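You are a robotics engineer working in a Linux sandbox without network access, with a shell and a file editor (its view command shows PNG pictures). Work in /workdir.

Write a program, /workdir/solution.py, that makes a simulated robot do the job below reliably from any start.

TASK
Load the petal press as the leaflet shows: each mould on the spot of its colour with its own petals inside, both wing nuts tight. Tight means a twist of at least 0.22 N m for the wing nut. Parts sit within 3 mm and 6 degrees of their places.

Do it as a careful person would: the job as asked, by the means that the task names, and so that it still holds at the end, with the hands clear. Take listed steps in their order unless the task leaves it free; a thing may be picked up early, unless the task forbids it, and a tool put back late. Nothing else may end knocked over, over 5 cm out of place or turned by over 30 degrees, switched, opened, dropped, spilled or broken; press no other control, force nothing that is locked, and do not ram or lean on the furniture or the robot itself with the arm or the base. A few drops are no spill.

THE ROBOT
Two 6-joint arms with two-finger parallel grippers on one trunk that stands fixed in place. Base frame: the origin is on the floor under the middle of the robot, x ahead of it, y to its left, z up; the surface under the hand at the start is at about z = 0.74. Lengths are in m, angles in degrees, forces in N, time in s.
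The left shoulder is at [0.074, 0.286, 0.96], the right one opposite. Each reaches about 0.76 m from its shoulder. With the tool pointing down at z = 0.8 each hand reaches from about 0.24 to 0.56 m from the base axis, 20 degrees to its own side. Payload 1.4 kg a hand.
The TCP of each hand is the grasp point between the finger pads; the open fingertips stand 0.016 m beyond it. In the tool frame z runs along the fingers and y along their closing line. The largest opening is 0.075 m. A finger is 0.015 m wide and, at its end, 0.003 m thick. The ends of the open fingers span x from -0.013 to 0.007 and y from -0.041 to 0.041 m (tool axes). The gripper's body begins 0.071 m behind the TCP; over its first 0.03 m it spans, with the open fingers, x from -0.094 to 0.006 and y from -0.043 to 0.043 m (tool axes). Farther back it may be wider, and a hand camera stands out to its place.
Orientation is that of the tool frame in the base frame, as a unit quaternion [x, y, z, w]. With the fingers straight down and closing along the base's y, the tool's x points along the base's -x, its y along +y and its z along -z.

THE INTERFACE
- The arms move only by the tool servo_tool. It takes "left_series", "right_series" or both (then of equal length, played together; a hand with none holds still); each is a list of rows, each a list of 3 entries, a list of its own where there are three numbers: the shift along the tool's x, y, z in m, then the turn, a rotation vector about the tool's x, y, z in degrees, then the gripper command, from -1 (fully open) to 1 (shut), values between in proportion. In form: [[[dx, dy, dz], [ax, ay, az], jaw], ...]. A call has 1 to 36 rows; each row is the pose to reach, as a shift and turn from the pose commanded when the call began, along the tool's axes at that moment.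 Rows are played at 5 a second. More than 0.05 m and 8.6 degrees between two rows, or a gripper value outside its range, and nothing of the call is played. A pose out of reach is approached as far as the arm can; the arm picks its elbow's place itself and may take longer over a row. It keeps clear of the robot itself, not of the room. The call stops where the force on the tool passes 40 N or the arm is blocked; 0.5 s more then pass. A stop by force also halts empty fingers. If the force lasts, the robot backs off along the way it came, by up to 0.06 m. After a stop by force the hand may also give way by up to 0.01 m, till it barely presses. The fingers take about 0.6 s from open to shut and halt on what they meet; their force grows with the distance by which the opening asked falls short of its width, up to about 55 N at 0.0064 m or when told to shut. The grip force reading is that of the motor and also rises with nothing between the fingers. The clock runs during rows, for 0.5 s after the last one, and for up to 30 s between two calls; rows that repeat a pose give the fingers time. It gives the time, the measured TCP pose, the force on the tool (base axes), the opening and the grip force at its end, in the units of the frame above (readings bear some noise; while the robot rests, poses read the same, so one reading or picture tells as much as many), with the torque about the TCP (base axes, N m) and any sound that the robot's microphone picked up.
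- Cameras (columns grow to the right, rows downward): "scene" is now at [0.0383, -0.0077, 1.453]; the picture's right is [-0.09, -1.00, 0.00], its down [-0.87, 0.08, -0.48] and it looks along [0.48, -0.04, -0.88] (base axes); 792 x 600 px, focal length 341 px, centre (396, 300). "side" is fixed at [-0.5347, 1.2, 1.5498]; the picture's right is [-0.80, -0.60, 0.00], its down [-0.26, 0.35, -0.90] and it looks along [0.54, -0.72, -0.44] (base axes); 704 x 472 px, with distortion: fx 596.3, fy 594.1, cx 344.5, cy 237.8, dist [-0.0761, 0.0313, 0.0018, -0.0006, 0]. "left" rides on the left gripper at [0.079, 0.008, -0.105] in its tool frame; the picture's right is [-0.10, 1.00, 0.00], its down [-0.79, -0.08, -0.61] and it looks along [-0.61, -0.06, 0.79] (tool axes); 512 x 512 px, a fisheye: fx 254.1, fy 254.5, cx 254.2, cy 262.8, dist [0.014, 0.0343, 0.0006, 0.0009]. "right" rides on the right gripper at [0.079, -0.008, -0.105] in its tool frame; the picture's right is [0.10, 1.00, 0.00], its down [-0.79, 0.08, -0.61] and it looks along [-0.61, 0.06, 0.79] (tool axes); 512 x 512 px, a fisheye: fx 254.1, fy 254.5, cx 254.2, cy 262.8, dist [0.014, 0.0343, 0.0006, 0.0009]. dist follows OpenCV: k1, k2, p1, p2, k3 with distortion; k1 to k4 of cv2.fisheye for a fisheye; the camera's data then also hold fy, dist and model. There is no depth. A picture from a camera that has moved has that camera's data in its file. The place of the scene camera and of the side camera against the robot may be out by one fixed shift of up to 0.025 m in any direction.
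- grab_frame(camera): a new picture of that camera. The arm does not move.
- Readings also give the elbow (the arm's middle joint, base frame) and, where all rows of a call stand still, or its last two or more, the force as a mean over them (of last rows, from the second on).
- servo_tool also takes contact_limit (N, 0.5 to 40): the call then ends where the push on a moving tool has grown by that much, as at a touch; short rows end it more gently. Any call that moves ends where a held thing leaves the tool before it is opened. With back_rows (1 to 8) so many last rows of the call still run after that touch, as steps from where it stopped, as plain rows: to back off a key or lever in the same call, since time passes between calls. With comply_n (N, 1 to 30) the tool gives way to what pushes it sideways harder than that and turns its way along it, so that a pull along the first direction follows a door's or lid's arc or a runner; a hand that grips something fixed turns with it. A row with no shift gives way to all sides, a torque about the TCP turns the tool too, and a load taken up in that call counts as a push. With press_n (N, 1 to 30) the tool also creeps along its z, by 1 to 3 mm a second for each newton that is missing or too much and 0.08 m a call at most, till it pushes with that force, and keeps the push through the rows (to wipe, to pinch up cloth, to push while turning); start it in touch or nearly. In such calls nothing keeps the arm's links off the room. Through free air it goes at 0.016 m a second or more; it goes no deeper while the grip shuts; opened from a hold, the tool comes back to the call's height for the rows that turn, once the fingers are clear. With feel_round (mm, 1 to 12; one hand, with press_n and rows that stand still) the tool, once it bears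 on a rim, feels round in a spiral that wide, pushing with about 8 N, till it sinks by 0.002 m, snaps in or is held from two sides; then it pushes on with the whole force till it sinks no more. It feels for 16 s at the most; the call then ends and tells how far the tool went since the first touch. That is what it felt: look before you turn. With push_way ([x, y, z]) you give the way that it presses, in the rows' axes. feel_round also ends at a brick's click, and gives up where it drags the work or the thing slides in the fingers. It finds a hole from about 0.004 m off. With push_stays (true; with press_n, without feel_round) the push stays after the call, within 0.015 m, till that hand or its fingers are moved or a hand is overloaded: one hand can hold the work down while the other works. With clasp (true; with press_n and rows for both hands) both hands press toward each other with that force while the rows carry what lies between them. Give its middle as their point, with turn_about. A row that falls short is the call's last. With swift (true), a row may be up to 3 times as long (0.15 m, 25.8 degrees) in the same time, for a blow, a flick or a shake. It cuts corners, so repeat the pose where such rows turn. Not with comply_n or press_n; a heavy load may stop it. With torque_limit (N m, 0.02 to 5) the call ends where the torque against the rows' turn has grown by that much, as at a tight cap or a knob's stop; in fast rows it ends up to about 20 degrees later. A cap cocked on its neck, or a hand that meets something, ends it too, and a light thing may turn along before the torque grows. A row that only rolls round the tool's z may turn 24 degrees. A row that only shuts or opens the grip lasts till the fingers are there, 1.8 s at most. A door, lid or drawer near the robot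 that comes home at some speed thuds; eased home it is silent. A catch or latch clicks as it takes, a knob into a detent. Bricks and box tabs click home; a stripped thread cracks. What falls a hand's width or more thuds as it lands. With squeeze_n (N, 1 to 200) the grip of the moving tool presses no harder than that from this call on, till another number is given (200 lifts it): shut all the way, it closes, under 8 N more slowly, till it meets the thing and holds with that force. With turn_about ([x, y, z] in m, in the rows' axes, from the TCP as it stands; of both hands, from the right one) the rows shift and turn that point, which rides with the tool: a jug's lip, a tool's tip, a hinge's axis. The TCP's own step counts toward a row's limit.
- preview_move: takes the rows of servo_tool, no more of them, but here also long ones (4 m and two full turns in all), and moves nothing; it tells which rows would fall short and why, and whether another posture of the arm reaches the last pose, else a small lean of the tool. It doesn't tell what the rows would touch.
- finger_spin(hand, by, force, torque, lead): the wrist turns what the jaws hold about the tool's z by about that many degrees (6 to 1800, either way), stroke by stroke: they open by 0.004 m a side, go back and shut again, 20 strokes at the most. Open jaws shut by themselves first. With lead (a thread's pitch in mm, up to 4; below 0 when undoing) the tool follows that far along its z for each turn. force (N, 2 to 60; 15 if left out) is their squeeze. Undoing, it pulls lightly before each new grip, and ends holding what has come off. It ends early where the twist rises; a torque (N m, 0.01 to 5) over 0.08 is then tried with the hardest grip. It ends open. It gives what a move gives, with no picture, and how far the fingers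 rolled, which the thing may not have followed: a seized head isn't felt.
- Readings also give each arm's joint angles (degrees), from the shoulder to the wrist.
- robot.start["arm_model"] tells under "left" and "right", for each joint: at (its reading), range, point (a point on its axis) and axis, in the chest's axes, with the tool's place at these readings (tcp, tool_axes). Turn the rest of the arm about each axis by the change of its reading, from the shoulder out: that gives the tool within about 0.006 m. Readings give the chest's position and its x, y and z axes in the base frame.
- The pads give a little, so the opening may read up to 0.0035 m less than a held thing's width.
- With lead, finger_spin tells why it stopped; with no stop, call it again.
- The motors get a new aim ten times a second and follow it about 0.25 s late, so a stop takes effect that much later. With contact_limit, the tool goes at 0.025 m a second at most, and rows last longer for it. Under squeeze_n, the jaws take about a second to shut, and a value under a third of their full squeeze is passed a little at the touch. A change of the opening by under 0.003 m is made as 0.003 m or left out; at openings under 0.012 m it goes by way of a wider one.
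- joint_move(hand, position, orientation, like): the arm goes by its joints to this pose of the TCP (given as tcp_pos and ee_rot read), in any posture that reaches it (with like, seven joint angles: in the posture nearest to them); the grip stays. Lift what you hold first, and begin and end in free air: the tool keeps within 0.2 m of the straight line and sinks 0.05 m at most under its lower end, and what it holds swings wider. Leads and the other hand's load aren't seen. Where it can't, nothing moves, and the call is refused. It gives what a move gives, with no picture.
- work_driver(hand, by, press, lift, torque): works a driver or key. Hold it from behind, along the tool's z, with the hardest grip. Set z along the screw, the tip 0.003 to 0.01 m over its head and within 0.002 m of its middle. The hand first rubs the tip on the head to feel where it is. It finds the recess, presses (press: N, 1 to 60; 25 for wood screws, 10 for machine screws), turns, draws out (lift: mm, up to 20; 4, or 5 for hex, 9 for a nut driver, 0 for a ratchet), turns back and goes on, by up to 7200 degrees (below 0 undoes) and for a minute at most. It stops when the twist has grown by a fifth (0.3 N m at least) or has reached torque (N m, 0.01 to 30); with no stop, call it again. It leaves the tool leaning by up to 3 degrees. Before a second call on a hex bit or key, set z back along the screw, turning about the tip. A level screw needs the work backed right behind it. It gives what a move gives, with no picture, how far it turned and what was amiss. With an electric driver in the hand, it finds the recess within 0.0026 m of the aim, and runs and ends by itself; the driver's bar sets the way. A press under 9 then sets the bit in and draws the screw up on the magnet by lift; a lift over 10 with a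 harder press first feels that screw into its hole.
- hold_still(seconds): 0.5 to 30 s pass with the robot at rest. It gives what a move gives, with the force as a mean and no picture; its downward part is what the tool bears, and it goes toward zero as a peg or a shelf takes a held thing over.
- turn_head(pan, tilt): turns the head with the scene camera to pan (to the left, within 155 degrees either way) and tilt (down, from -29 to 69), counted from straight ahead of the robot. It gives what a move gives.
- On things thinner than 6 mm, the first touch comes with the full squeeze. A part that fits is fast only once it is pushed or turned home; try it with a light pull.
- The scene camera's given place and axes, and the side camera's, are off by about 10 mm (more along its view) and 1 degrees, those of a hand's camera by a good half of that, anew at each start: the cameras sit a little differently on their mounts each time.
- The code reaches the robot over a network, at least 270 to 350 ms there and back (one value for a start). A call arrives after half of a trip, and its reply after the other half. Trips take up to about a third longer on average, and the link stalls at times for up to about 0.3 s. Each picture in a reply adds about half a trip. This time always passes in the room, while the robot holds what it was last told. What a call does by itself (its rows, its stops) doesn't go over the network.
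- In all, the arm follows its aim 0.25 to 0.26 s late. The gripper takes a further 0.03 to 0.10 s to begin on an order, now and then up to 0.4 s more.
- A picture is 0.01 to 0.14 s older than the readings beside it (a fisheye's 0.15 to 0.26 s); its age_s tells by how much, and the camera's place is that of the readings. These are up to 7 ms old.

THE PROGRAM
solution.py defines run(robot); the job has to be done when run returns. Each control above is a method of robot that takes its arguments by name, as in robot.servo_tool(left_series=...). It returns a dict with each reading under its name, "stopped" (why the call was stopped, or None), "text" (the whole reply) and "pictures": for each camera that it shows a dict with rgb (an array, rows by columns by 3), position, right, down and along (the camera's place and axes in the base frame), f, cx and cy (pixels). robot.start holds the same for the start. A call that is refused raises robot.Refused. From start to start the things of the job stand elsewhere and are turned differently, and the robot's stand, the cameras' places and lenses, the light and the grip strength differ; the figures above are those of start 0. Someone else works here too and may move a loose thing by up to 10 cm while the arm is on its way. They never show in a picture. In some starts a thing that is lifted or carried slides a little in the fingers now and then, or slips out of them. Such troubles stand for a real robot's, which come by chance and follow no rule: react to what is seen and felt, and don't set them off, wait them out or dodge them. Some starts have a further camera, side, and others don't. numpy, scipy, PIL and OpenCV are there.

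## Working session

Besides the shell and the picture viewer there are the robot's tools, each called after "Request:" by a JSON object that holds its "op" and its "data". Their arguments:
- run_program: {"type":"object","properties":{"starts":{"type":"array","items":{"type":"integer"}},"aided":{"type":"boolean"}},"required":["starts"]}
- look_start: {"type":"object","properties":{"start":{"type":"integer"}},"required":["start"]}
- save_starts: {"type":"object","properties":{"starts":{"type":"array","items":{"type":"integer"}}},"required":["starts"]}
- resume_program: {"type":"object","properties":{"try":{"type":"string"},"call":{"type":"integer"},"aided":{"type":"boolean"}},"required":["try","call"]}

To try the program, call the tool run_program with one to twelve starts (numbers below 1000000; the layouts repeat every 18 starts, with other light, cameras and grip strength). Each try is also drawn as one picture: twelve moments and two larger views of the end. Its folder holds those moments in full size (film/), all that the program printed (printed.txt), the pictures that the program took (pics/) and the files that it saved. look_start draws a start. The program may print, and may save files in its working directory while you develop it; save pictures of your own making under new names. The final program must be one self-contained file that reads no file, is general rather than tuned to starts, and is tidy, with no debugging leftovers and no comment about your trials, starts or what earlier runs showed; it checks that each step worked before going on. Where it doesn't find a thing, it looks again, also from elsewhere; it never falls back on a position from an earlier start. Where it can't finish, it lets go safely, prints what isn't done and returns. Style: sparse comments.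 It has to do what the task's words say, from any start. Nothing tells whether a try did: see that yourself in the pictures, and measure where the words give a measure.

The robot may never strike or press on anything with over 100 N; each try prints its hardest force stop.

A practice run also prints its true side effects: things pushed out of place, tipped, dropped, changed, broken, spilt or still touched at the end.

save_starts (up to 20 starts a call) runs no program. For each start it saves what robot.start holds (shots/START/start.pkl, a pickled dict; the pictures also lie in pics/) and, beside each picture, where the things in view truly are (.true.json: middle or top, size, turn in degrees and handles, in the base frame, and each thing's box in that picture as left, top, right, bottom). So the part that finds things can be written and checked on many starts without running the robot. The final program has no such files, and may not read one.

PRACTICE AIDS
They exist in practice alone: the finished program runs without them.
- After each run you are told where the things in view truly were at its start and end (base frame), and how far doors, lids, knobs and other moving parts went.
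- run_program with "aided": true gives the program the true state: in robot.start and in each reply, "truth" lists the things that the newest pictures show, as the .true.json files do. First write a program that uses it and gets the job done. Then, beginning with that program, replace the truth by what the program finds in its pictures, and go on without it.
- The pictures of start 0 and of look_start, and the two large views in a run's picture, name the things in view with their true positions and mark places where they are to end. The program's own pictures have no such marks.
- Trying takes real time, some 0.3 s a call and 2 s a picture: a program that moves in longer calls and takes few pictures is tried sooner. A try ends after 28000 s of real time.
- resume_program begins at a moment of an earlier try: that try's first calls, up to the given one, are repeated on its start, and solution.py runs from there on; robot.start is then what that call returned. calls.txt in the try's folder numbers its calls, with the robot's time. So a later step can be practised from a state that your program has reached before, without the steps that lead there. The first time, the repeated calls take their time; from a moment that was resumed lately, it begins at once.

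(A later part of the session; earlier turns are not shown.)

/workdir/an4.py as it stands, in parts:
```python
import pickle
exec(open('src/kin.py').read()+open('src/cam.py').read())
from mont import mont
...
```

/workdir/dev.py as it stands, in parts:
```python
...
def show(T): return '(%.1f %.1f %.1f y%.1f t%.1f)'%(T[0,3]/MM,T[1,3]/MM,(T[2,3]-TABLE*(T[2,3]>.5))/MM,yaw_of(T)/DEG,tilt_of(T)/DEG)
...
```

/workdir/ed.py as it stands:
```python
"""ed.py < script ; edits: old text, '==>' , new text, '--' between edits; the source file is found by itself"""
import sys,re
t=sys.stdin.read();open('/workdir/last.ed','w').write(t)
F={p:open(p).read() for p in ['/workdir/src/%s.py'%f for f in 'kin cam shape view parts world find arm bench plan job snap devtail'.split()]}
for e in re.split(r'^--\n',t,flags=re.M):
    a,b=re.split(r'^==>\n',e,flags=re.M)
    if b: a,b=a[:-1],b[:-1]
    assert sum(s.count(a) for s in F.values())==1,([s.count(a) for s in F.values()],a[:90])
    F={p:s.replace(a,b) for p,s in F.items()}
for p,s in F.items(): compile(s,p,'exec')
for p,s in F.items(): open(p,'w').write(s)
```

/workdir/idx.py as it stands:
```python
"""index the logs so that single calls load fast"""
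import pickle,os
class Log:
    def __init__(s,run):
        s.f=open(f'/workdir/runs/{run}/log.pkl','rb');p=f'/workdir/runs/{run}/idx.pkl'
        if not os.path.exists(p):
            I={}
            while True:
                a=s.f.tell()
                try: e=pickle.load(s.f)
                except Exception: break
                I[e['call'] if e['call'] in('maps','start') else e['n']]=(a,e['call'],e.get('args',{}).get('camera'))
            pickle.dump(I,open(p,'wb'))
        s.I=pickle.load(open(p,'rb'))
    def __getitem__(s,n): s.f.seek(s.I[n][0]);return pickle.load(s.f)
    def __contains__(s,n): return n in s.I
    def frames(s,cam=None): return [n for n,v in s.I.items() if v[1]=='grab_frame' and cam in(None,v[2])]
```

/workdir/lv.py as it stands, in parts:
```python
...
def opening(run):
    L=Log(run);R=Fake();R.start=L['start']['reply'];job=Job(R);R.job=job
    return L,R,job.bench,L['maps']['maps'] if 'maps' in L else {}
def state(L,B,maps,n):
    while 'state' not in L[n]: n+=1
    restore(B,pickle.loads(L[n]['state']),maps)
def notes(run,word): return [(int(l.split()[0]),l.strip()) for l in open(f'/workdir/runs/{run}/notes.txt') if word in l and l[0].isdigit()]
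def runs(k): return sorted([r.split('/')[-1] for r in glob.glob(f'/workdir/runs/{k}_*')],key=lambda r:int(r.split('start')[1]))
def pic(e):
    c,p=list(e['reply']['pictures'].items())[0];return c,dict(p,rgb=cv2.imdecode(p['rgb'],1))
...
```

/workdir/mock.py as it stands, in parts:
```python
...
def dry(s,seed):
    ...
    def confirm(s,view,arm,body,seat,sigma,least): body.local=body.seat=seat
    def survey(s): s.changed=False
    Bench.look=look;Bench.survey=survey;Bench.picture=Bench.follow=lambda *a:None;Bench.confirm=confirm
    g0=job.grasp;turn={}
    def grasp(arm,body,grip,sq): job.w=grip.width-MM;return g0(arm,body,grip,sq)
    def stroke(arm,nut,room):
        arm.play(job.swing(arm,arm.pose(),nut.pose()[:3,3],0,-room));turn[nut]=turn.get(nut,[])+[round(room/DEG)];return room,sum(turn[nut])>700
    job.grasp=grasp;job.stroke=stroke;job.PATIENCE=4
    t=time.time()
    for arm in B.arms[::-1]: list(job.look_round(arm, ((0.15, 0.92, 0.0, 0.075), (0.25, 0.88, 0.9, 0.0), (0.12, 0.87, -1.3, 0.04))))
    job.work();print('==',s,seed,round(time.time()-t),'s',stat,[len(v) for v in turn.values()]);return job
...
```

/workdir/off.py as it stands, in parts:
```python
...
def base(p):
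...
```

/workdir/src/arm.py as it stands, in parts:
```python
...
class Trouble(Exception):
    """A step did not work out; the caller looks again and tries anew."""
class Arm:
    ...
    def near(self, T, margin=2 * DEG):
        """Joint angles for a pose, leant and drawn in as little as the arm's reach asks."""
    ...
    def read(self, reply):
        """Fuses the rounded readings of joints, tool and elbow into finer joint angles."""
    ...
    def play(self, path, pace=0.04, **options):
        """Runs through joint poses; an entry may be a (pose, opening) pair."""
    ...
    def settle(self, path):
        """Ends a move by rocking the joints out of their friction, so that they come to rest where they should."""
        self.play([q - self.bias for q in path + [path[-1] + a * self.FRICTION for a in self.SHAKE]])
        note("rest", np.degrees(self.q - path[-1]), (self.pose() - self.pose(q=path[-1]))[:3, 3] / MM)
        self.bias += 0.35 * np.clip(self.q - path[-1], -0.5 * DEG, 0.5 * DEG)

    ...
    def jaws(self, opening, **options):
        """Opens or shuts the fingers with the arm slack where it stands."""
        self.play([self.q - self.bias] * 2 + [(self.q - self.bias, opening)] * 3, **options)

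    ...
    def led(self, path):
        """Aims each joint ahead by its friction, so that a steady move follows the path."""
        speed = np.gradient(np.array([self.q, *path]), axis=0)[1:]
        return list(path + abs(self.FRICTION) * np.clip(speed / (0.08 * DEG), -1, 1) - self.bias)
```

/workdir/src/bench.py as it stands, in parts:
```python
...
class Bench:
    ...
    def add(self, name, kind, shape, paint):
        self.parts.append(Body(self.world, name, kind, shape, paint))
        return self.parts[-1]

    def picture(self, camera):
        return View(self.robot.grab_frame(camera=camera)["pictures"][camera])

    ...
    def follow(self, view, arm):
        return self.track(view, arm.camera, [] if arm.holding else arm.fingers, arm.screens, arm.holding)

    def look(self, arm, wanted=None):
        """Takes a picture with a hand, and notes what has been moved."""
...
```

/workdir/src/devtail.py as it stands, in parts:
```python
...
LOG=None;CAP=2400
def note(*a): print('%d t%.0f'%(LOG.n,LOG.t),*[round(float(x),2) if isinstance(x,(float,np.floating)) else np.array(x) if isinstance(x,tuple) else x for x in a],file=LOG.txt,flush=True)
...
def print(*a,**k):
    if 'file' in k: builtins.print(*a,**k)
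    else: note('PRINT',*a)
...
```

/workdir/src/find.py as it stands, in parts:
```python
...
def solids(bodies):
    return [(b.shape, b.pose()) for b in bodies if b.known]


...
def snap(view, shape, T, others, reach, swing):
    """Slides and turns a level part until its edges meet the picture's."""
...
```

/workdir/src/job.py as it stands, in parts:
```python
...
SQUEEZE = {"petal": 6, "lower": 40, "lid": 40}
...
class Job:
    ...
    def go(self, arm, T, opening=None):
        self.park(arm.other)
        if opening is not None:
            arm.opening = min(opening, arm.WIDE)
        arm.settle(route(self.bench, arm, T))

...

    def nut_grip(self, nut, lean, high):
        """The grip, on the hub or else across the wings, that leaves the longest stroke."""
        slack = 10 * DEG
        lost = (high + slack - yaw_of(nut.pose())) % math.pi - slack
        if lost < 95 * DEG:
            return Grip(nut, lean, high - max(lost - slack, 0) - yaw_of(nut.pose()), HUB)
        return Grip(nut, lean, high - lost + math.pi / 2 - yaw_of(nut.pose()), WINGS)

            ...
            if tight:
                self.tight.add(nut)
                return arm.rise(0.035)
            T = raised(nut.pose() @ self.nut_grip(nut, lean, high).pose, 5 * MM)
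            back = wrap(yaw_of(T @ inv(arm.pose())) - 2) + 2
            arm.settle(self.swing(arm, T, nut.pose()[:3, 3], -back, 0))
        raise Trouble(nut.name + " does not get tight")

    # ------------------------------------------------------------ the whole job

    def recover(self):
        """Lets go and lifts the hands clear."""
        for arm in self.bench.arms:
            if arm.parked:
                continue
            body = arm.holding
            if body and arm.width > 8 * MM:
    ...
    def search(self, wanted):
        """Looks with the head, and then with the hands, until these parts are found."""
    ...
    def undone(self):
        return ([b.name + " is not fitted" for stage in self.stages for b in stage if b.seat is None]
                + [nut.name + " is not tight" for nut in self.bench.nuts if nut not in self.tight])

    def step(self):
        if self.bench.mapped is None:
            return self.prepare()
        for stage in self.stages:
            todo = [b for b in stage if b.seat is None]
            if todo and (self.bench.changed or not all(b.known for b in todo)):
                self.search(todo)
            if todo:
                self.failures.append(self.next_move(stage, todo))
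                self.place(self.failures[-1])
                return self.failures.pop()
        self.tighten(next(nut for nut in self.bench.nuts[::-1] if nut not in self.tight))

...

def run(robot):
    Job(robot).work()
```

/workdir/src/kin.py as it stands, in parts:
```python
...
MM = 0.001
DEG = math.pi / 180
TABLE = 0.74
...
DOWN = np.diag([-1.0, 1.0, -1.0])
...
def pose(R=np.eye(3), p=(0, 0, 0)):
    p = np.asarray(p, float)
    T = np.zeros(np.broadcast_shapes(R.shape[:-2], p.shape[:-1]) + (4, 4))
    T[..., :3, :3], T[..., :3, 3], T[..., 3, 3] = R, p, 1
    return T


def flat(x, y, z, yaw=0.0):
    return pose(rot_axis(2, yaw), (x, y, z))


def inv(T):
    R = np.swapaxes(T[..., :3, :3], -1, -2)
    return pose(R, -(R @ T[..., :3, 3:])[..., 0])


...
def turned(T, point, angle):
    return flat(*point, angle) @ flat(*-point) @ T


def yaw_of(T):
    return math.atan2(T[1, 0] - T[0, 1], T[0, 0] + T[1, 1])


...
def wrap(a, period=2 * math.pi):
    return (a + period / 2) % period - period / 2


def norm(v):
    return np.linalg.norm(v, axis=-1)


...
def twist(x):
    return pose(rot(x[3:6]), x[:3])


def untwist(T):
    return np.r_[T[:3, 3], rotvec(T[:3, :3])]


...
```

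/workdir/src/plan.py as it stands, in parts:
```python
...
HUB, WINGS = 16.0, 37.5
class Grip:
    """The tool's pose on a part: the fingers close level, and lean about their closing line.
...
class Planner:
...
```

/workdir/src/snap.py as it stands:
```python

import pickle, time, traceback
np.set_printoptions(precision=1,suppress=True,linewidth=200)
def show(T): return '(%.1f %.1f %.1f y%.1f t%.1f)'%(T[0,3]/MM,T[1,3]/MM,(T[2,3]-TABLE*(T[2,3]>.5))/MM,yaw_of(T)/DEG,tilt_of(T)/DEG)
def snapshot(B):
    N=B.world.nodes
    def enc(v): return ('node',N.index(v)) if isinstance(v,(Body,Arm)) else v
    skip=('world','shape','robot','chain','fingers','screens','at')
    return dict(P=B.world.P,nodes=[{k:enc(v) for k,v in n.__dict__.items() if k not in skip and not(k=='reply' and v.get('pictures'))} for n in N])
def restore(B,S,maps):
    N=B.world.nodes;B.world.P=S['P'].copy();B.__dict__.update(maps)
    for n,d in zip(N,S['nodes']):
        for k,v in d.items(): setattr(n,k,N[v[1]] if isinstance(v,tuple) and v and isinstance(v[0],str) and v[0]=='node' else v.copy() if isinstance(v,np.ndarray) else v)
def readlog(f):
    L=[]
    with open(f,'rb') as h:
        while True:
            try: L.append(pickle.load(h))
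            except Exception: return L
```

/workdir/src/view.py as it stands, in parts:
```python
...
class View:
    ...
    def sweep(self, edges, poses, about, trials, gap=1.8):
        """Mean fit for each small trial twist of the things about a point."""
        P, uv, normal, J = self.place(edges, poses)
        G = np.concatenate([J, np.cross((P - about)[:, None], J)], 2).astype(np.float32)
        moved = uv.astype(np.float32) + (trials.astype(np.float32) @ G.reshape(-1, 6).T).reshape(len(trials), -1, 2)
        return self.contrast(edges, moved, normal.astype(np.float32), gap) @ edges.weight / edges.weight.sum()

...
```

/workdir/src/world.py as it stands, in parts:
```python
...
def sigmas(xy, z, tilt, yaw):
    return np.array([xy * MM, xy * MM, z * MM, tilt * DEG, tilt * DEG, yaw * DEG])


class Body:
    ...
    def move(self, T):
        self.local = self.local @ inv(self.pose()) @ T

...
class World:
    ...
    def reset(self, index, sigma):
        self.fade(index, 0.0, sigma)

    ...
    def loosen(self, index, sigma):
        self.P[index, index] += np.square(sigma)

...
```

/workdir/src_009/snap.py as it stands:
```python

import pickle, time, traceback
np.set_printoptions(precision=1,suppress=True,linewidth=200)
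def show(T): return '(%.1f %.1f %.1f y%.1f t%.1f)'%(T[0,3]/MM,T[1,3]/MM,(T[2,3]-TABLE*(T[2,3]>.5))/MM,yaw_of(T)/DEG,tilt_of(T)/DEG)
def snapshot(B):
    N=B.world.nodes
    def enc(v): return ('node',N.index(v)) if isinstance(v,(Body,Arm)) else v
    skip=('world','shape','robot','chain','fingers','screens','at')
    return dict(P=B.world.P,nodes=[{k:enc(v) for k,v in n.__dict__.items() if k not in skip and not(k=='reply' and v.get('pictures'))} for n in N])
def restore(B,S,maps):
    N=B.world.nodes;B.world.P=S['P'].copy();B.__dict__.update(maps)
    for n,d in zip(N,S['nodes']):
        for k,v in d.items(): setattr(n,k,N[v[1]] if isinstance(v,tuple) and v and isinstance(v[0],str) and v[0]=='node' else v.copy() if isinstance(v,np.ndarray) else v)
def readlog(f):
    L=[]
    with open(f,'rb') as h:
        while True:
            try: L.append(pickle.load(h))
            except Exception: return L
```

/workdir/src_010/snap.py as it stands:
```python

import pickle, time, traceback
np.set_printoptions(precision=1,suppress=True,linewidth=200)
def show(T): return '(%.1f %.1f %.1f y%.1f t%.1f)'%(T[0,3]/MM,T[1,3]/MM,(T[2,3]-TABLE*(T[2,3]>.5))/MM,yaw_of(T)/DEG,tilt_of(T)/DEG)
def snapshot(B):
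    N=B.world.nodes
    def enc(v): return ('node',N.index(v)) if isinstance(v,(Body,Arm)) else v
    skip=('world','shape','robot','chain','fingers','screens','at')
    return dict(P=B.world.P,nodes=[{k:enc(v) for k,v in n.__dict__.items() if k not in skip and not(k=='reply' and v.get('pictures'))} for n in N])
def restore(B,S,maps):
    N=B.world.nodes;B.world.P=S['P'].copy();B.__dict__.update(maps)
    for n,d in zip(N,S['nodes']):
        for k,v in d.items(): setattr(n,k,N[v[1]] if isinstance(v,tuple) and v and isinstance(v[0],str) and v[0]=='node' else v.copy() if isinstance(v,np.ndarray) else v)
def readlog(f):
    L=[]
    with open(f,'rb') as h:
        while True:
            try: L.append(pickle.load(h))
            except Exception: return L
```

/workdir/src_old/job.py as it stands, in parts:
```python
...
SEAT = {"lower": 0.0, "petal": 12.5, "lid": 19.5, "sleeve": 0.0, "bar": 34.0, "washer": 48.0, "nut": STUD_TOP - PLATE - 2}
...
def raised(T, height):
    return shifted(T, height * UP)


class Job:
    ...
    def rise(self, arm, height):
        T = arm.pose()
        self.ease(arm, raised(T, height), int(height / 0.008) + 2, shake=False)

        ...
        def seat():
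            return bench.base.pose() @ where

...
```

View /workdir/a.png

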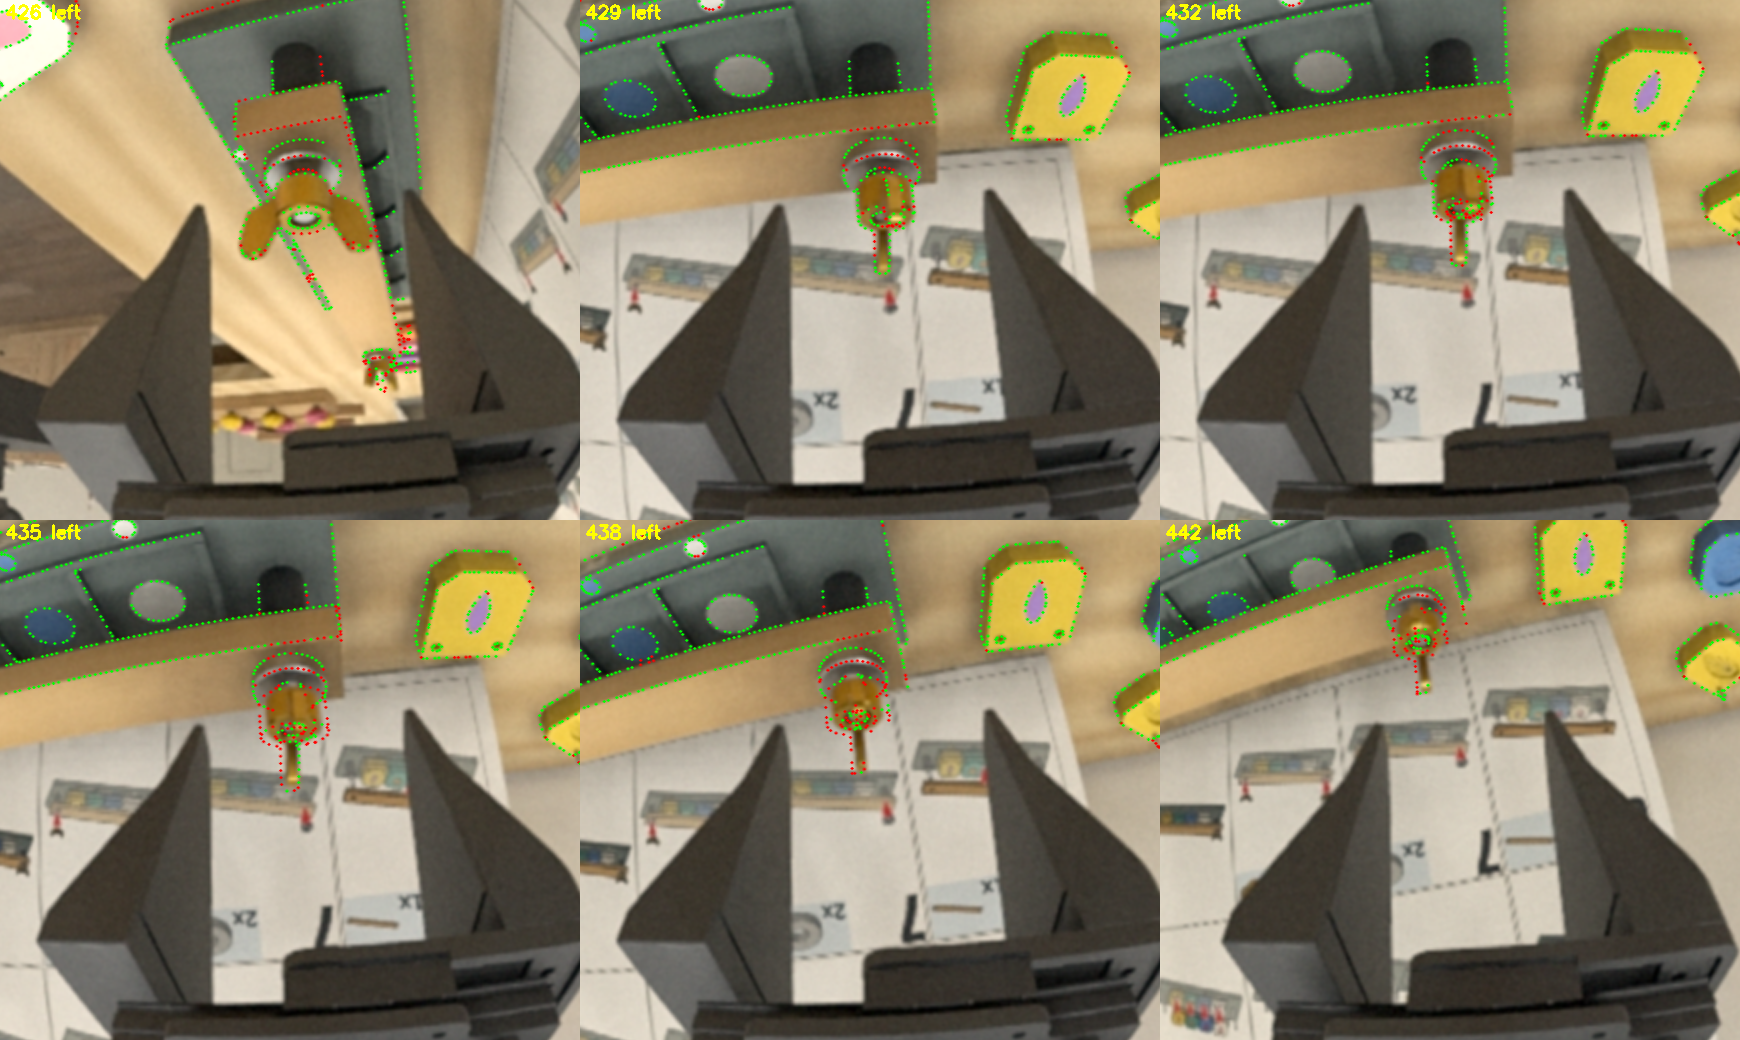

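```bash
cd /workdir && cat > jl.py <<'E'
"""jl.py run a b : joint lags per call"""
from lv import *
L,R,B,maps=opening(sys.argv[1])
np.set_printoptions(precision=1,suppress=True,linewidth=200)
for n in range(int(sys.argv[2]),int(sys.argv[3])+1):
    e=L[n]
    if e['call'] not in('servo_tool','joint_move'): continue
    nm=e['args'].get('hand') or ('left' if 'left_series' in e['args'] else 'right');a=B.arms[nm=='right'];state(L,B,maps,n+1);r=e['reply']
    print(n,e['call'][:5],nm,len(e['args'].get(nm+'_series',[])),'q',np.degrees(a.q),'lag',np.degrees(a.goal+a.bias-a.q),'bias',np.degrees(a.bias),'F',r[nm+'_wrist_force'],'w',round(a.width*1000,1),'p',(a.pose()[:3,3]-[0,0,TABLE])*1000,r['stopped'] or '')
E
python jl.py 011_start5 417 440 | sed 's/  */ /g'; ls runs/011_start5/film runs/011_start5/pics | head -30
```

```text
417 servo left 21 q [-32.4 49.2 68.8 34.3 -3.9 -12.4] lag [-0.1 -0.1 -0.3 0.2 -0.1 0. ] bias [-0. 0.1 0.5 -0.2 -0.1 -0.1] F [-2.8, 1.3, 0.0] w 60.2 p [506.1 21.4 94.1] 
418 servo left 4 q [-32.5 49.2 68.8 33.8 -4. -12.4] lag [-0. 0.5 0.6 -0.8 -0. 0. ] bias [-0. 0.1 0.5 -0.2 -0.1 -0.1] F [-1.4, 1.5, 0.5] w 60.2 p [507.2 19.6 94.3] 
420 servo left 5 q [-32.5 49.1 67.9 35.2 -4. -12.4] lag [-0. -0.9 -0.4 0.3 -0. 0. ] bias [-0. 0.1 0.5 -0.2 -0.1 -0.1] F [0.4, 0.8, -2.4] w 60.2 p [506.8 20.6 99.1] 
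421 servo left 6 q [-32.7 49.3 68.8 33.8 -4.4 -12.6] lag [-0. 0.8 1. -1.1 0.1 -0.2] bias [-0. 0.1 0.5 -0.2 -0.1 -0.1] F [-0.3, -0.1, 1.1] w 60.2 p [507.3 19.5 94.4] 
423 servo left 5 q [-32.7 49.2 68.8 33.9 -4.2 -12.7] lag [ 0. 0. 0. -0.1 -0.2 0.1] bias [-0. 0.1 0.5 -0.2 -0.1 -0.1] F [-4.3, 3.3, 0.0] w 37.4 p [507.2 19.5 95.2] 
424 servo left 11 q [-27.6 65.6 36.2 67.9 27.1 68.2] lag [ 0.1 0.6 -0.4 0.6 0.6 0.5] bias [-0. 0.1 0.5 -0.2 -0.1 -0.1] F [-2.0, 1.4, 0.9] w 37.4 p [511.7 22.3 94.7] 
425 servo left 5 q [-27.7 65.4 36.7 67.5 27. 68.1] lag [ 0.1 0.3 -0.5 0.4 0.1 0.1] bias [-0. 0.1 0.5 -0.2 -0.1 -0.1] F [1.6, -1.1, -0.3] w 59.5 p [511.5 21.9 94.8] 
427 servo left 24 q [-34.3 51.6 62.7 41.5 -13.8 -32.5] lag [-0. 0. 0.1 -0.2 0. 0.1] bias [-0. 0.1 0.4 -0.1 -0.1 -0.1] F [3.6, -2.2, -0.5] w 59.5 p [506.6 19. 99.6] 
428 servo left 6 q [-34.3 51.7 63.7 40.2 -13.8 -32.2] lag [-0. 0.9 0.4 -0.5 0. -0.1] bias [-0. 0.1 0.4 -0.1 -0.1 -0.1] F [-0.6, -0.1, 1.5] w 59.5 p [506.5 19.1 94.4] 
430 servo left 5 q [-34.4 51.6 62.5 41.7 -13.9 -32.2] lag [ 0. -0.9 -0.1 0.3 0.1 -0. ] bias [-0. 0.1 0.4 -0.1 -0.1 -0.1] F [-1.2, 1.4, -2.7] w 59.5 p [506.5 17.7 101.2] 
431 servo left 7 q [-34.2 51.8 62.6 41.7 -13.9 -32.5] lag [ 0.1 1.1 0.8 -0.9 0.1 -0.1] bias [-0. 0.1 0.4 -0.1 -0.1 -0.1] F [0.2, -0.2, 1.7] w 59.5 p [506.1 19. 98.3] 
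433 servo left 5 q [-34.3 51.7 61.3 43.4 -13.9 -32.4] lag [ 0. -0.9 -0.1 0.1 -0. -0.1] bias [-0. 0.1 0.4 -0.1 -0.1 -0.1] F [2.5, -2.1, -0.5] w 59.5 p [505.3 18.2 105.2] 
434 servo left 9 q [-34. 52.2 61.2 43.8 -13.2 -31. ] lag [ 0.1 0.9 1. -1.1 -0.2 -0.2] bias [-0. 0.1 0.4 -0.1 -0.1 -0.1] F [-1.3, 0.3, 1.5] w 59.5 p [503.4 20.9 100.1] 
436 servo left 5 q [-34.1 52. 59.6 45.5 -13.2 -31. ] lag [ 0. -0.8 0.2 0.1 -0. 0. ] bias [-0. 0.1 0.4 -0.1 -0.1 -0.1] F [2.9, -1.0, -0.9] w 59.5 p [504.3 20.1 108.7] 
437 servo left 10 q [-33.9 52.2 58.1 49. -12.5 -27.2] lag [ 0.1 1.1 -0.2 -0. -0.1 0. ] bias [-0. 0.1 0.4 -0.1 -0.1 -0.1] F [-0.5, 0.4, 1.3] w 59.5 p [497.5 26.9 111.8] 
440 joint left 0 q [-33.9 52.2 58.1 49.1 -12.5 -27.2] lag [ 0.1 1.1 -0.2 -0. -0. 0. ] bias [-0. 0.1 0.4 -0.1 -0.1 -0.1] F [-0.4, 0.2, 1.9] w 59.5 p [497.2 26.6 111.6] 
runs/011_start5/film:
00_0s.png
01_35s.png
02_76s.png
03_124s.png
04_183s.png
05_263s.png
06_402s.png
07_568s.png
08_750s.png
09_882s.png
10_1033s.png
11_1140s.png

runs/011_start5/pics:
000_left.json
000_left.png
000_right.json
000_right.png
000_scene.json
000_scene.png
000_side.json
000_side.png
005_scene.json
005_scene.png
008_right.json
008_right.png
011_right.json
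011_right.png
014_right.json
```

```bash
cd /workdir && cat > an37.py <<'E'
from lv import *
for run in runs('011'):
    L,R,B,maps=opening(run);o=[]
    for n,l in notes(run,'TWISTED'):
        if n+1 not in L: continue
        c,p=pic(L[n]);v=View(p);state(L,B,maps,n+1);a=B.arms[c=='right'];v.pose=a.camera.pose()
        nut=min(B.nuts,key=lambda b:norm((b.pose()-a.pose())[:3,3]));T=nut.pose();err=abs(T[:3,:3]@T[:3,:3].T-np.eye(3)).max()
        T=B.base.pose()@flat(*nut.seat[:2,3],nut.local[2,3],yaw_of(nut.local))
        others=solids(b for b in B.parts if b is not nut)+[(s,nd.pose()) for s,nd in a.screens]
        A=np.arange(-90,90,5);S=np.array([snap(v,nut.shape,T@flat(0,0,0,t*DEG),others,0.4*MM,2*DEG)[0] for t in A])
        k=S.argmax();far=abs(wrap(A-A[k],180))>17
        o.append('%d(%.2f/%.2f)'%(A[k],S[k],S[far].max()))
    if o: print(run,*o,'non-orthonormality %.1e'%err)
E
python an37.py
```

```text
011_start0 5(0.85/0.69) 5(0.84/0.73) 5(0.84/0.70) -5(0.86/0.76) 5(0.86/0.69) -5(0.82/0.76) 0(0.83/0.74) -5(0.82/0.73) 0(0.78/0.66) -5(0.80/0.71) 0(0.81/0.69) -5(0.80/0.70) non-orthonormality 9.6e-02
011_start3 -5(0.83/0.77) 10(0.79/0.71) -5(0.84/0.78) 10(0.81/0.72) -5(0.84/0.77) 10(0.81/0.73) -5(0.81/0.74) 10(0.76/0.70) -5(0.81/0.72) -5(0.77/0.74) -5(0.79/0.72) 10(0.79/0.73) 30(0.80/0.65) 15(0.80/0.69) 0(0.82/0.69) -5(0.85/0.72) 5(0.85/0.80) 0(0.82/0.73) 0(0.85/0.73) 0(0.83/0.70) 5(0.81/0.76) 5(0.78/0.74) 0(0.80/0.66) 0(0.79/0.64) 5(0.82/0.75) 85(0.91/0.75) non-orthonormality 2.1e-03
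011_start5 -5(0.78/0.76) 5(0.81/0.74) -5(0.77/0.76) 0(0.83/0.77) 5(0.79/0.77) 0(0.79/0.74) 20(0.77/0.76) 0(0.79/0.73) -5(0.77/0.74) -5(0.77/0.71) -5(0.76/0.71) 35(0.83/0.75) -5(0.85/0.75) 5(0.90/0.83) 0(0.82/0.72) 0(0.93/0.79) -5(0.81/0.74) 5(0.94/0.86) 0(0.84/0.72) 5(0.94/0.87) 0(0.87/0.76) -5(0.91/0.83) non-orthonormality 1.9e-02
011_start8 -5(0.87/0.72) 0(0.87/0.69) 5(0.85/0.68) 5(0.85/0.71) 0(0.85/0.77) 5(0.85/0.68) 0(0.85/0.75) 0(0.79/0.65) 0(0.83/0.74) -5(0.80/0.68) 5(0.81/0.68) 50(0.86/0.71) -5(0.82/0.75) -5(0.81/0.76) 0(0.80/0.75) 0(0.78/0.70) 0(0.82/0.76) 5(0.77/0.71) -5(0.77/0.68) 0(0.77/0.66) 5(0.79/0.70) 0(0.79/0.72) non-orthonormality 2.4e-07
011_start9 0(0.85/0.73) -5(0.83/0.75) 0(0.84/0.72) 0(0.84/0.75) 0(0.85/0.73) -5(0.83/0.76) 0(0.83/0.69) -5(0.82/0.72) -5(0.78/0.69) -5(0.84/0.72) 0(0.84/0.70) 20(0.85/0.71) 40(0.84/0.67) 0(0.81/0.75) 5(0.76/0.72) 5(0.78/0.71) 5(0.76/0.73) 5(0.77/0.72) 0(0.78/0.71) 5(0.80/0.68) 5(0.78/0.67) 0(0.77/0.66) 0(0.74/0.65) 0(0.81/0.67) 10(0.79/0.66) 25(0.72/0.65) non-orthonormality 1.9e-06
```

```bash
cd /workdir && python - <<'E'
s=open('src/job.py').read()
a=s.index('    def nut_grip(');b=s.index('    # ------------------------------------------------------------ the whole job')
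s=s[:a]+'''    def nut_grip(self, nut, lean, low, high):
        """The grip on the hub that leaves the longest stroke; the wings may pass askew between the fingers."""
        behind = max(20 * DEG, 180 * DEG - (high - low))
        ahead = (high + behind - yaw_of(nut.pose())) % math.pi - behind
        return Grip(nut, lean, high - max(ahead - 15 * DEG, 0) - yaw_of(nut.pose()), HUB)

    def swing(self, arm, T, axis, start, end, step=8 * DEG):
        angles = np.linspace(start, end, math.ceil(abs(end - start) / step) + 1)[1:]
        return [arm.near(turned(T, axis, a), 0.0) for a in angles]

    def stroke(self, arm, nut, room):
        """Turns a nut on, lightly till it bears and then in small firm steps, and tells whether it is tight."""
        T, axis, torques = arm.pose(), nut.pose()[:3, 3], [0.0]
        try:
            arm.play(arm.led(self.swing(arm, T, axis, 0, -room)), torque_limit=BEARING)
        except Trouble:
            note("LIMIT", turn_from(arm.pose(), T) / DEG, arm.reply[arm.name + "_moment"])
            for q in self.swing(arm, T, axis, -turn_from(arm.pose(), T), -room, 2.5 * DEG):
                arm.play(arm.led([q]), squeeze_n=200)
                torques.append(arm.reply[arm.name + "_moment"][2])
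                note("twist", turn_from(arm.pose(), T) / DEG, (arm.goal + arm.bias - arm.q) / DEG, arm.reply[arm.name + "_moment"], arm.reply[arm.name + "_wrist_force"], arm.width / MM)
                if np.mean(torques[-2:]) > TIGHT:
                    return True
        return False

    def screw_down(self, nut, angle):
        """Moves the nut's model along the thread."""
        z = max(nut.local[2, 3] - LEAD * MM * angle / (2 * math.pi), (PLATE + SEAT["nut"]) * MM)
        nut.local = nut.seat = flat(*nut.seat[:2, 3], z, yaw_of(nut.local) - angle)
        nut.sure = False
        self.world.reset(nut.at, sigmas(0.2, 0.4, 0.1, 5))

    def tighten(self, nut):
        arm, lean, low, high = Planner(self.bench, nut, holds=[(0, 50)]).sweep()
        note("WRENCH", arm.name, lean / DEG, low / DEG, high / DEG)
        self.screw_down(nut, 0.0)
        self.go(arm, raised(nut.pose() @ self.nut_grip(nut, lean, low, high).pose, 0.035), 0.055)
        self.bench.look(arm)
        for _ in range(50):
            grip = self.nut_grip(nut, lean, low, high)
            T = raised(nut.pose() @ grip.pose, 5 * MM)
            arm.settle(self.swing(arm, T, nut.pose()[:3, 3], -turn_from(arm.pose(), T), 0))
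            self.reach_round(arm, nut, grip)
            arm.jaws(0.0, squeeze_n=CLUTCH)
            T = arm.pose()
            tight = self.stroke(arm, nut, turn_from(flat(0, 0, 0, low) @ pose(DOWN), T))
            self.screw_down(nut, turn_from(arm.pose(), T))
            self.world.loosen(self.base.at, sigmas(1, 0, 0, 1))
            arm.jaws(0.055)
            want = yaw_of(nut.pose())
            self.bench.look(arm)
            note("TWISTED", turn_from(arm.pose(), T) / DEG, tight, show(nut.local), "slip", wrap(yaw_of(nut.pose()) - want, math.pi) / DEG, nut.support, show(self.base.pose()))
            if tight and nut.local[2, 3] < (PLATE + SEAT["nut"] + 3) * MM:
                self.tight.add(nut)
                return arm.rise(0.035)
            if tight:
                break
        raise Trouble(nut.name + " does not run down its thread")

'''+s[b:]
open('src/job.py','w').write(s)
E
python ed.py <<'E'
BEARING, TIGHT = 0.24, 0.48
STEP, CLUTCH, LIMIT = 16, 22, {}
==>
# The light squeeze for running a nut down, and the torques; what the wrist reads includes its own friction.
CLUTCH, BEARING, TIGHT = 22, 0.12, 0.48
--
def tilt_of(T):
==>
def turn_from(A, B):
    """The turn about the vertical from one pose to another, counted from a quarter turn back."""
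    return wrap(yaw_of(B @ inv(A)) - math.pi / 2) + math.pi / 2


def tilt_of(T):
--
        self.local = self.local @ inv(self.pose()) @ T
==>
        self.local = twist(untwist(self.local @ inv(self.pose()) @ T))
--
        self.local = self.local @ twist(x[self.at])

==>
        self.local = twist(untwist(self.local @ twist(x[self.at])))

--
PLATE, RIB, PITCH, STUD, STUD_TOP, PEDESTAL = 15.4, 5.0, 49.6, 124.2, 84.0, 16.0
==>
PLATE, RIB, PITCH, STUD, STUD_TOP, LEAD, PEDESTAL = 15.4, 5.0, 49.6, 124.2, 84.0, 1.25, 16.0
--
    def grasp(self, arm, body, grip, squeeze):
        aim = np.zeros(6)
==>
    def reach_round(self, arm, body, grip):
        """Lowers the open fingers round a part and tells how far they are off."""
        aim = np.zeros(6)
--
(1 + attempt ** 2 / 6)).all():
                break
==>
(1 + attempt ** 2 / 6)).all():
                return off
--
        else:
            raise Trouble("the fingers do not get round " + body.name)
        arm.jaws(0.0, squeeze_n=squeeze)
==>
        raise Trouble("the fingers do not get round " + body.name)

    def grasp(self, arm, body, grip):
        off = self.reach_round(arm, body, grip)
        arm.jaws(0.0, squeeze_n=SQUEEZE.get(body.kind, 200))
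--
self.grasp(arm, body, move.grip, SQUEEZE.get(body.kind, 200)))
==>
self.grasp(arm, body, move.grip))
--
        self.tighten(next(nut for
==>
        if self.bench.changed:
            self.search([])
        self.tighten(next(nut for
--
        reach, swing = step, min(swing, turn)
==>
        reach, swing = min(reach, step), min(swing, turn)
--
    period = math.pi if body.kind == "nut" else 2 * math.pi
    return max((snap(view, body.shape, T @ flat(0, 0, 0, period * k / turns), others, 7 * MM, swing * DEG)
==>
    period, reach = math.pi if body.kind == "nut" else 2 * math.pi, 7 * MM * (body.seat is None)
    return max((snap(view, body.shape, T @ flat(0, 0, 0, period * k / turns), others, reach, swing * DEG)
E
cat > an37.py <<'E'
from lv import *
for run in runs('011'):
    L,R,B,maps=opening(run);o=[]
    for n,l in notes(run,'TWISTED'):
        if n+1 not in L: continue
        c,p=pic(L[n]);v=View(p);state(L,B,maps,n);a=B.arms[c=='right']
        nut=min(B.nuts,key=lambda b:norm((b.pose()-a.pose())[:3,3]));R.job.screw_down(nut,0);y=yaw_of(nut.pose())
        B.follow(v,a)
        o.append('%d(%.2f%s)'%(wrap(yaw_of(nut.pose())-y,math.pi)/DEG,nut.support,'' if nut.sure else '?'))
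    if o: print(run,*o)
E
python an37.py
```

```text
track left camera 0.77 missed: []
track left camera 0.78 missed: []
track left camera 0.77 missed: []
track left camera 0.77 missed: []
track left camera 0.79 missed: []
track left camera 0.77 missed: []
track left camera 0.74 missed: []
track left camera 0.77 missed: []
track left camera 0.76 missed: []
track left camera 0.77 missed: []
track left camera 0.76 missed: []
track left camera 0.77 missed: []
011_start0 -1(0.78) 0(0.81) -1(0.82) -1(0.84) -1(0.89) 0(0.78) -2(0.77) -1(0.81) -1(0.77) -1(0.73) -2(0.84) 0(0.84)
track right camera 0.88 missed: []
track right camera 0.88 missed: []
track right camera 0.88 missed: []
track right camera 0.89 missed: []
track right camera 0.88 missed: []
track right camera 0.87 missed: []
track right camera 0.87 missed: []
track right camera 0.87 missed: []
track right camera 0.88 missed: []
track right camera 0.87 missed: []
track right camera 0.88 missed: []
track right camera 0.87 missed: []
track right camera 0.78 missed: []
track left camera 0.82 missed: []
track left camera 0.84 missed: [('nut 2', 14, 0.41)]
track left camera 0.82 missed: []
track left camera 0.84 missed: []
track left camera 0.82 missed: []
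track left camera 0.83 missed: []
track left camera 0.83 missed: []
track left camera 0.82 missed: []
track left camera 0.83 missed: []
track left camera 0.8 missed: []
track left camera 0.82 missed: [('yellow lid', 47, 0.36)]
track left camera 0.83 missed: [('yellow lid', 47, 0.38)]
track left camera 0.9 missed: []
011_start3 0(0.67) 0(0.68) -2(0.69) -1(0.70) -1(0.73) -1(0.65) -1(0.70) 0(0.65) -1(0.68) 0(0.65) -1(0.73) 3(0.67) 34(0.80) 14(0.70) 19(0.73) 2(0.76) -3(0.78) 0(0.74) -1(0.78) 0(0.80) -3(0.75) 0(0.74) 0(0.74) 0(0.78) 0(0.78) -84(0.80)
track right camera 0.88 missed: []
track right camera 0.89 missed: []
track right camera 0.9 missed: []
track right camera 0.89 missed: []
track right camera 0.89 missed: []
track right camera 0.89 missed: []
track right camera 0.88 missed: []
track right camera 0.9 missed: []
track right camera 0.88 missed: []
track right camera 0.9 missed: []
track right camera 0.9 missed: []
track right camera 0.87 missed: []
track left camera 0.84 missed: []
track left camera 0.83 missed: []
track left camera 0.82 missed: []
track left camera 0.82 missed: []
track left camera 0.81 missed: []
track left camera 0.79 missed: []
track left camera 0.8 missed: []
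track left camera 0.79 missed: [('yellow lid', 26, 0.0)]
track left camera 0.84 missed: []
track left camera 0.84 missed: []
011_start5 18(0.60) 0(0.71) -1(0.72) 0(0.69) 16(0.67) -1(0.75) 17(0.62) 0(0.73) 0(0.65) -1(0.77) 0(0.65) 35(0.74) 0(0.83) -1(0.69) 0(0.76) 0(0.67) 0(0.72) 0(0.68) 0(0.72) 0(0.76) 0(0.81) 0(0.82)
track left camera 0.84 missed: []
track left camera 0.83 missed: []
track left camera 0.83 missed: []
track left camera 0.85 missed: []
track left camera 0.85 missed: []
track left camera 0.86 missed: []
track left camera 0.83 missed: []
track left camera 0.85 missed: []
track left camera 0.82 missed: []
track left camera 0.85 missed: []
track left camera 0.82 missed: []
track left camera 0.83 missed: []
track right camera 0.88 missed: []
track right camera 0.86 missed: []
track right camera 0.77 missed: []
track right camera 0.78 missed: []
track right camera 0.79 missed: []
track right camera 0.77 missed: []
track right camera 0.75 missed: []
track right camera 0.77 missed: []
track right camera 0.78 missed: []
track right camera 0.73 missed: []
011_start8 2(0.79) 0(0.78) -1(0.79) -2(0.87) 0(0.85) -2(0.89) 0(0.77) -2(0.86) 0(0.84) -2(0.90) -1(0.83) 37(0.77) 0(0.72) 0(0.65) 0(0.77) -1(0.72) 0(0.76) 0(0.75) 0(0.68) -1(0.69) -1(0.81) -1(0.77)
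track left camera 0.76 missed: []
track left camera 0.75 missed: []
track left camera 0.76 missed: []
track left camera 0.76 missed: []
track left camera 0.78 missed: []
track left camera 0.77 missed: []
track left camera 0.77 missed: []
track left camera 0.76 missed: []
track left camera 0.72 missed: []
track left camera 0.76 missed: []
track left camera 0.76 missed: []
track left camera 0.78 missed: [('teal lid', 50, 0.03)]
track left camera 0.9 missed: []
track right camera 0.83 missed: []
track right camera 0.84 missed: []
track right camera 0.84 missed: []
track right camera 0.84 missed: []
track right camera 0.87 missed: []
track right camera 0.84 missed: []
track right camera 0.86 missed: []
track right camera 0.84 missed: []
track right camera 0.84 missed: []
track right camera 0.85 missed: []
track right camera 0.86 missed: []
track right camera 0.85 missed: []
track right camera 0.79 missed: []
011_start9 -1(0.83) -1(0.75) -1(0.83) -1(0.87) -2(0.86) -1(0.85) -1(0.85) -1(0.82) -1(0.81) -2(0.85) -1(0.90) 24(0.74) 36(0.82) 0(0.66) -1(0.64) 0(0.65) -1(0.68) 0(0.76) 0(0.62) 0(0.73) -1(0.61) -2(0.75) -2(0.68) -2(0.76) 14(0.75) 36(0.67)
```

```bash
cd /workdir && python - <<'E'
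s=open('src/job.py').read()
a=s.index('    def nut_grip(');b=s.index('    # ------------------------------------------------------------ the whole job')
s=s[:a]+s[b:]
s=s.replace("self.tighten(next(nut for nut in self.bench.nuts[::-1] if nut not in self.tight))","""nut = next(nut for nut in self.bench.nuts[::-1] if nut not in self.tight)
        Tightening(self, nut).work()
        self.tight.add(nut)""")
s=s.replace("""# The light squeeze for running a nut down, and the torques; what the wrist reads includes its own friction.
CLUTCH, BEARING, TIGHT = 22, 0.12, 0.48
""","")
s=s.replace('def run(robot):','''class Tightening:
    """Runs a wing nut down its stud, stroke by stroke. The wrist's torque reading includes its own friction."""
    LIGHT_SQUEEZE, BEARING, TIGHT = 22, 0.12, 0.48
    OPEN = 0.055

    def __init__(self, job, nut):
        self.job, self.nut = job, nut
        self.arm, self.lean, self.low, self.high = Planner(job.bench, nut, holds=[(0, 50)]).sweep()
        note("WRENCH", self.arm.name, self.lean / DEG, self.low / DEG, self.high / DEG)

    def heading(self, T):
        middle = (self.low + self.high) / 2
        return middle + wrap(yaw_of(T @ pose(DOWN)) - middle)

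    def grip(self):
        """The grip on the hub that leaves the longest stroke; the wings may pass askew between the fingers."""
        wings, behind = yaw_of(self.nut.pose()), max(25 * DEG, 185 * DEG - (self.high - self.low))
        ahead = (self.high + behind - wings) % math.pi - behind
        return Grip(self.nut, self.lean, self.high - max(ahead - 10 * DEG, 0) - wings, HUB)

    def swing(self, T, end, step=8 * DEG):
        """Joint poses that are T turned about the stud, from the present heading to another."""
        start, axis = self.heading(self.arm.pose()), self.nut.pose()[:3, 3]
        headings = np.linspace(start, end, int(abs(end - start) / step) + 2)[1:]
        return [self.arm.near(turned(T, axis, a - self.heading(T)), 0.0) for a in headings]

    def stroke(self):
        """Turns the nut lightly till it bears, then in small firm steps, and tells whether it is tight."""
        arm, T, torques = self.arm, self.arm.pose(), [0.0]
        try:
            arm.play(arm.led(self.swing(T, self.low)), torque_limit=self.BEARING)
        except Trouble:
            note("LIMIT", (self.heading(T) - self.heading(arm.pose())) / DEG, arm.reply[arm.name + "_moment"])
            for q in self.swing(T, self.low, 2.5 * DEG):
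                arm.play(arm.led([q]), squeeze_n=200)
                torques.append(arm.reply[arm.name + "_moment"][2])
                note("twist", (self.heading(T) - self.heading(arm.pose())) / DEG, (arm.goal + arm.bias - arm.q) / DEG, arm.reply[arm.name + "_moment"], arm.reply[arm.name + "_wrist_force"], arm.width / MM)
                if np.mean(torques[-2:]) > self.TIGHT:
                    return True
        return False

    def advance(self, angle):
        """Moves the nut's model along the thread and checks it against a picture."""
        nut, world = self.nut, self.job.world
        z = max(nut.local[2, 3] - LEAD * MM * angle / (2 * math.pi), (PLATE + SEAT["nut"]) * MM)
        nut.local = nut.seat = flat(*nut.seat[:2, 3], z, yaw_of(nut.local) - angle)
        nut.sure = False
        world.reset(nut.at, sigmas(0.2, 0.5, 0.1, 5))
        world.loosen(self.job.base.at, sigmas(1, 0, 0, 1))
        self.job.bench.look(self.arm)
        note("TWISTED", angle / DEG, show(nut.local), "slip", wrap(yaw_of(nut.local) - yaw_of(nut.seat), math.pi) / DEG, nut.support, show(self.job.base.pose()))

    def work(self):
        arm, nut = self.arm, self.nut
        self.job.go(arm, raised(nut.pose() @ self.grip().pose, 0.03), self.OPEN)
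        self.advance(0.0)
        for _ in range(50):
            grip = self.grip()
            T = raised(nut.pose() @ grip.pose, 5 * MM)
            arm.settle(self.swing(T, self.heading(T)))
            self.job.reach_round(arm, nut, grip)
            arm.jaws(0.0, squeeze_n=self.LIGHT_SQUEEZE)
            note("width", arm.width / MM)
            tight = self.stroke()
            arm.jaws(self.OPEN)
            self.advance(self.heading(T) - self.heading(arm.pose()))
            if tight:
                break
        arm.rise(0.035)
        if not tight or nut.local[2, 3] > (PLATE + SEAT["nut"] + 3) * MM:
            raise Trouble(nut.name + " does not run down its thread")


def run(robot):''')
open('src/job.py','w').write(s)
s=open('src/kin.py').read()
a=s.index('def turn_from');b=s.index('def tilt_of')
open('src/kin.py','w').write(s[:a]+s[b:])
s=open('mock.py').read()
a=s.index('    def grasp(');b=s.index('    t=time.time()')
s=s[:a]+'''    def grasp(arm,body,grip): job.w=grip.width-MM;return g0(arm,body,grip)
    def stroke(s):
        r=s.heading(s.arm.pose())-s.low;s.arm.play(s.swing(s.arm.pose(),s.low));turn[s.nut]=turn.get(s.nut,[])+[round(r/DEG)];return sum(turn[s.nut])>2100
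    job.grasp=grasp;Tightening.stroke=stroke;job.PATIENCE=4
'''+s[b:]
open('mock.py','w').write(s)
E
python mock.py 2 5 7
cat > src/x2.py <<'E'
def main(job):
    global CAP
    s=int(os.getcwd().split('start')[-1]);CAP=2400;job.PATIENCE=6
    job.work()
    builtins.print(job.undone()[:3],'t',round(LOG.t))
    if s%3==1 and job.tight:
        for Tightening.TIGHT in(.8,1.3):
            note('RAMP',Tightening.TIGHT);Tightening(job,job.bench.nuts[1]).work()
E
./build.sh x2.py
```

```text
== 2 0 19 s {'rows': 5765, 'gap': (4.0, 'sleeve 2')} [24, 13]
    blu:l34/6x yel:l8/5> tea:l34/8x> whi:l0/9> pin:r34/6 yel:l0/6> blu:l0/6> tea:l34/8> was:r34/6 nut:r39/8 Wl34/120 Wr14/190
== 5 0 18 s {'rows': 5483, 'gap': (6.8, 'yellow lower mould')} [12, 24]
    whi:l28/5x blu:l34/10x yel:l34/11> tea:l0/11> tea:r28/7> blu:l0/6> yel:l22/6x> nut:r34/6 Wr14/190 Wl28/135
== 7 0 17 s {'rows': 5414, 'gap': (1.0, 'yellow lower mould')} [23, 12]
    whi:l39/11> tea:l0/11> tea:r39/7 yel:l44/23> blu:l34/5 yel:l0/5x> whi:l-10/7x> Wl14/160 Wr14/190
```

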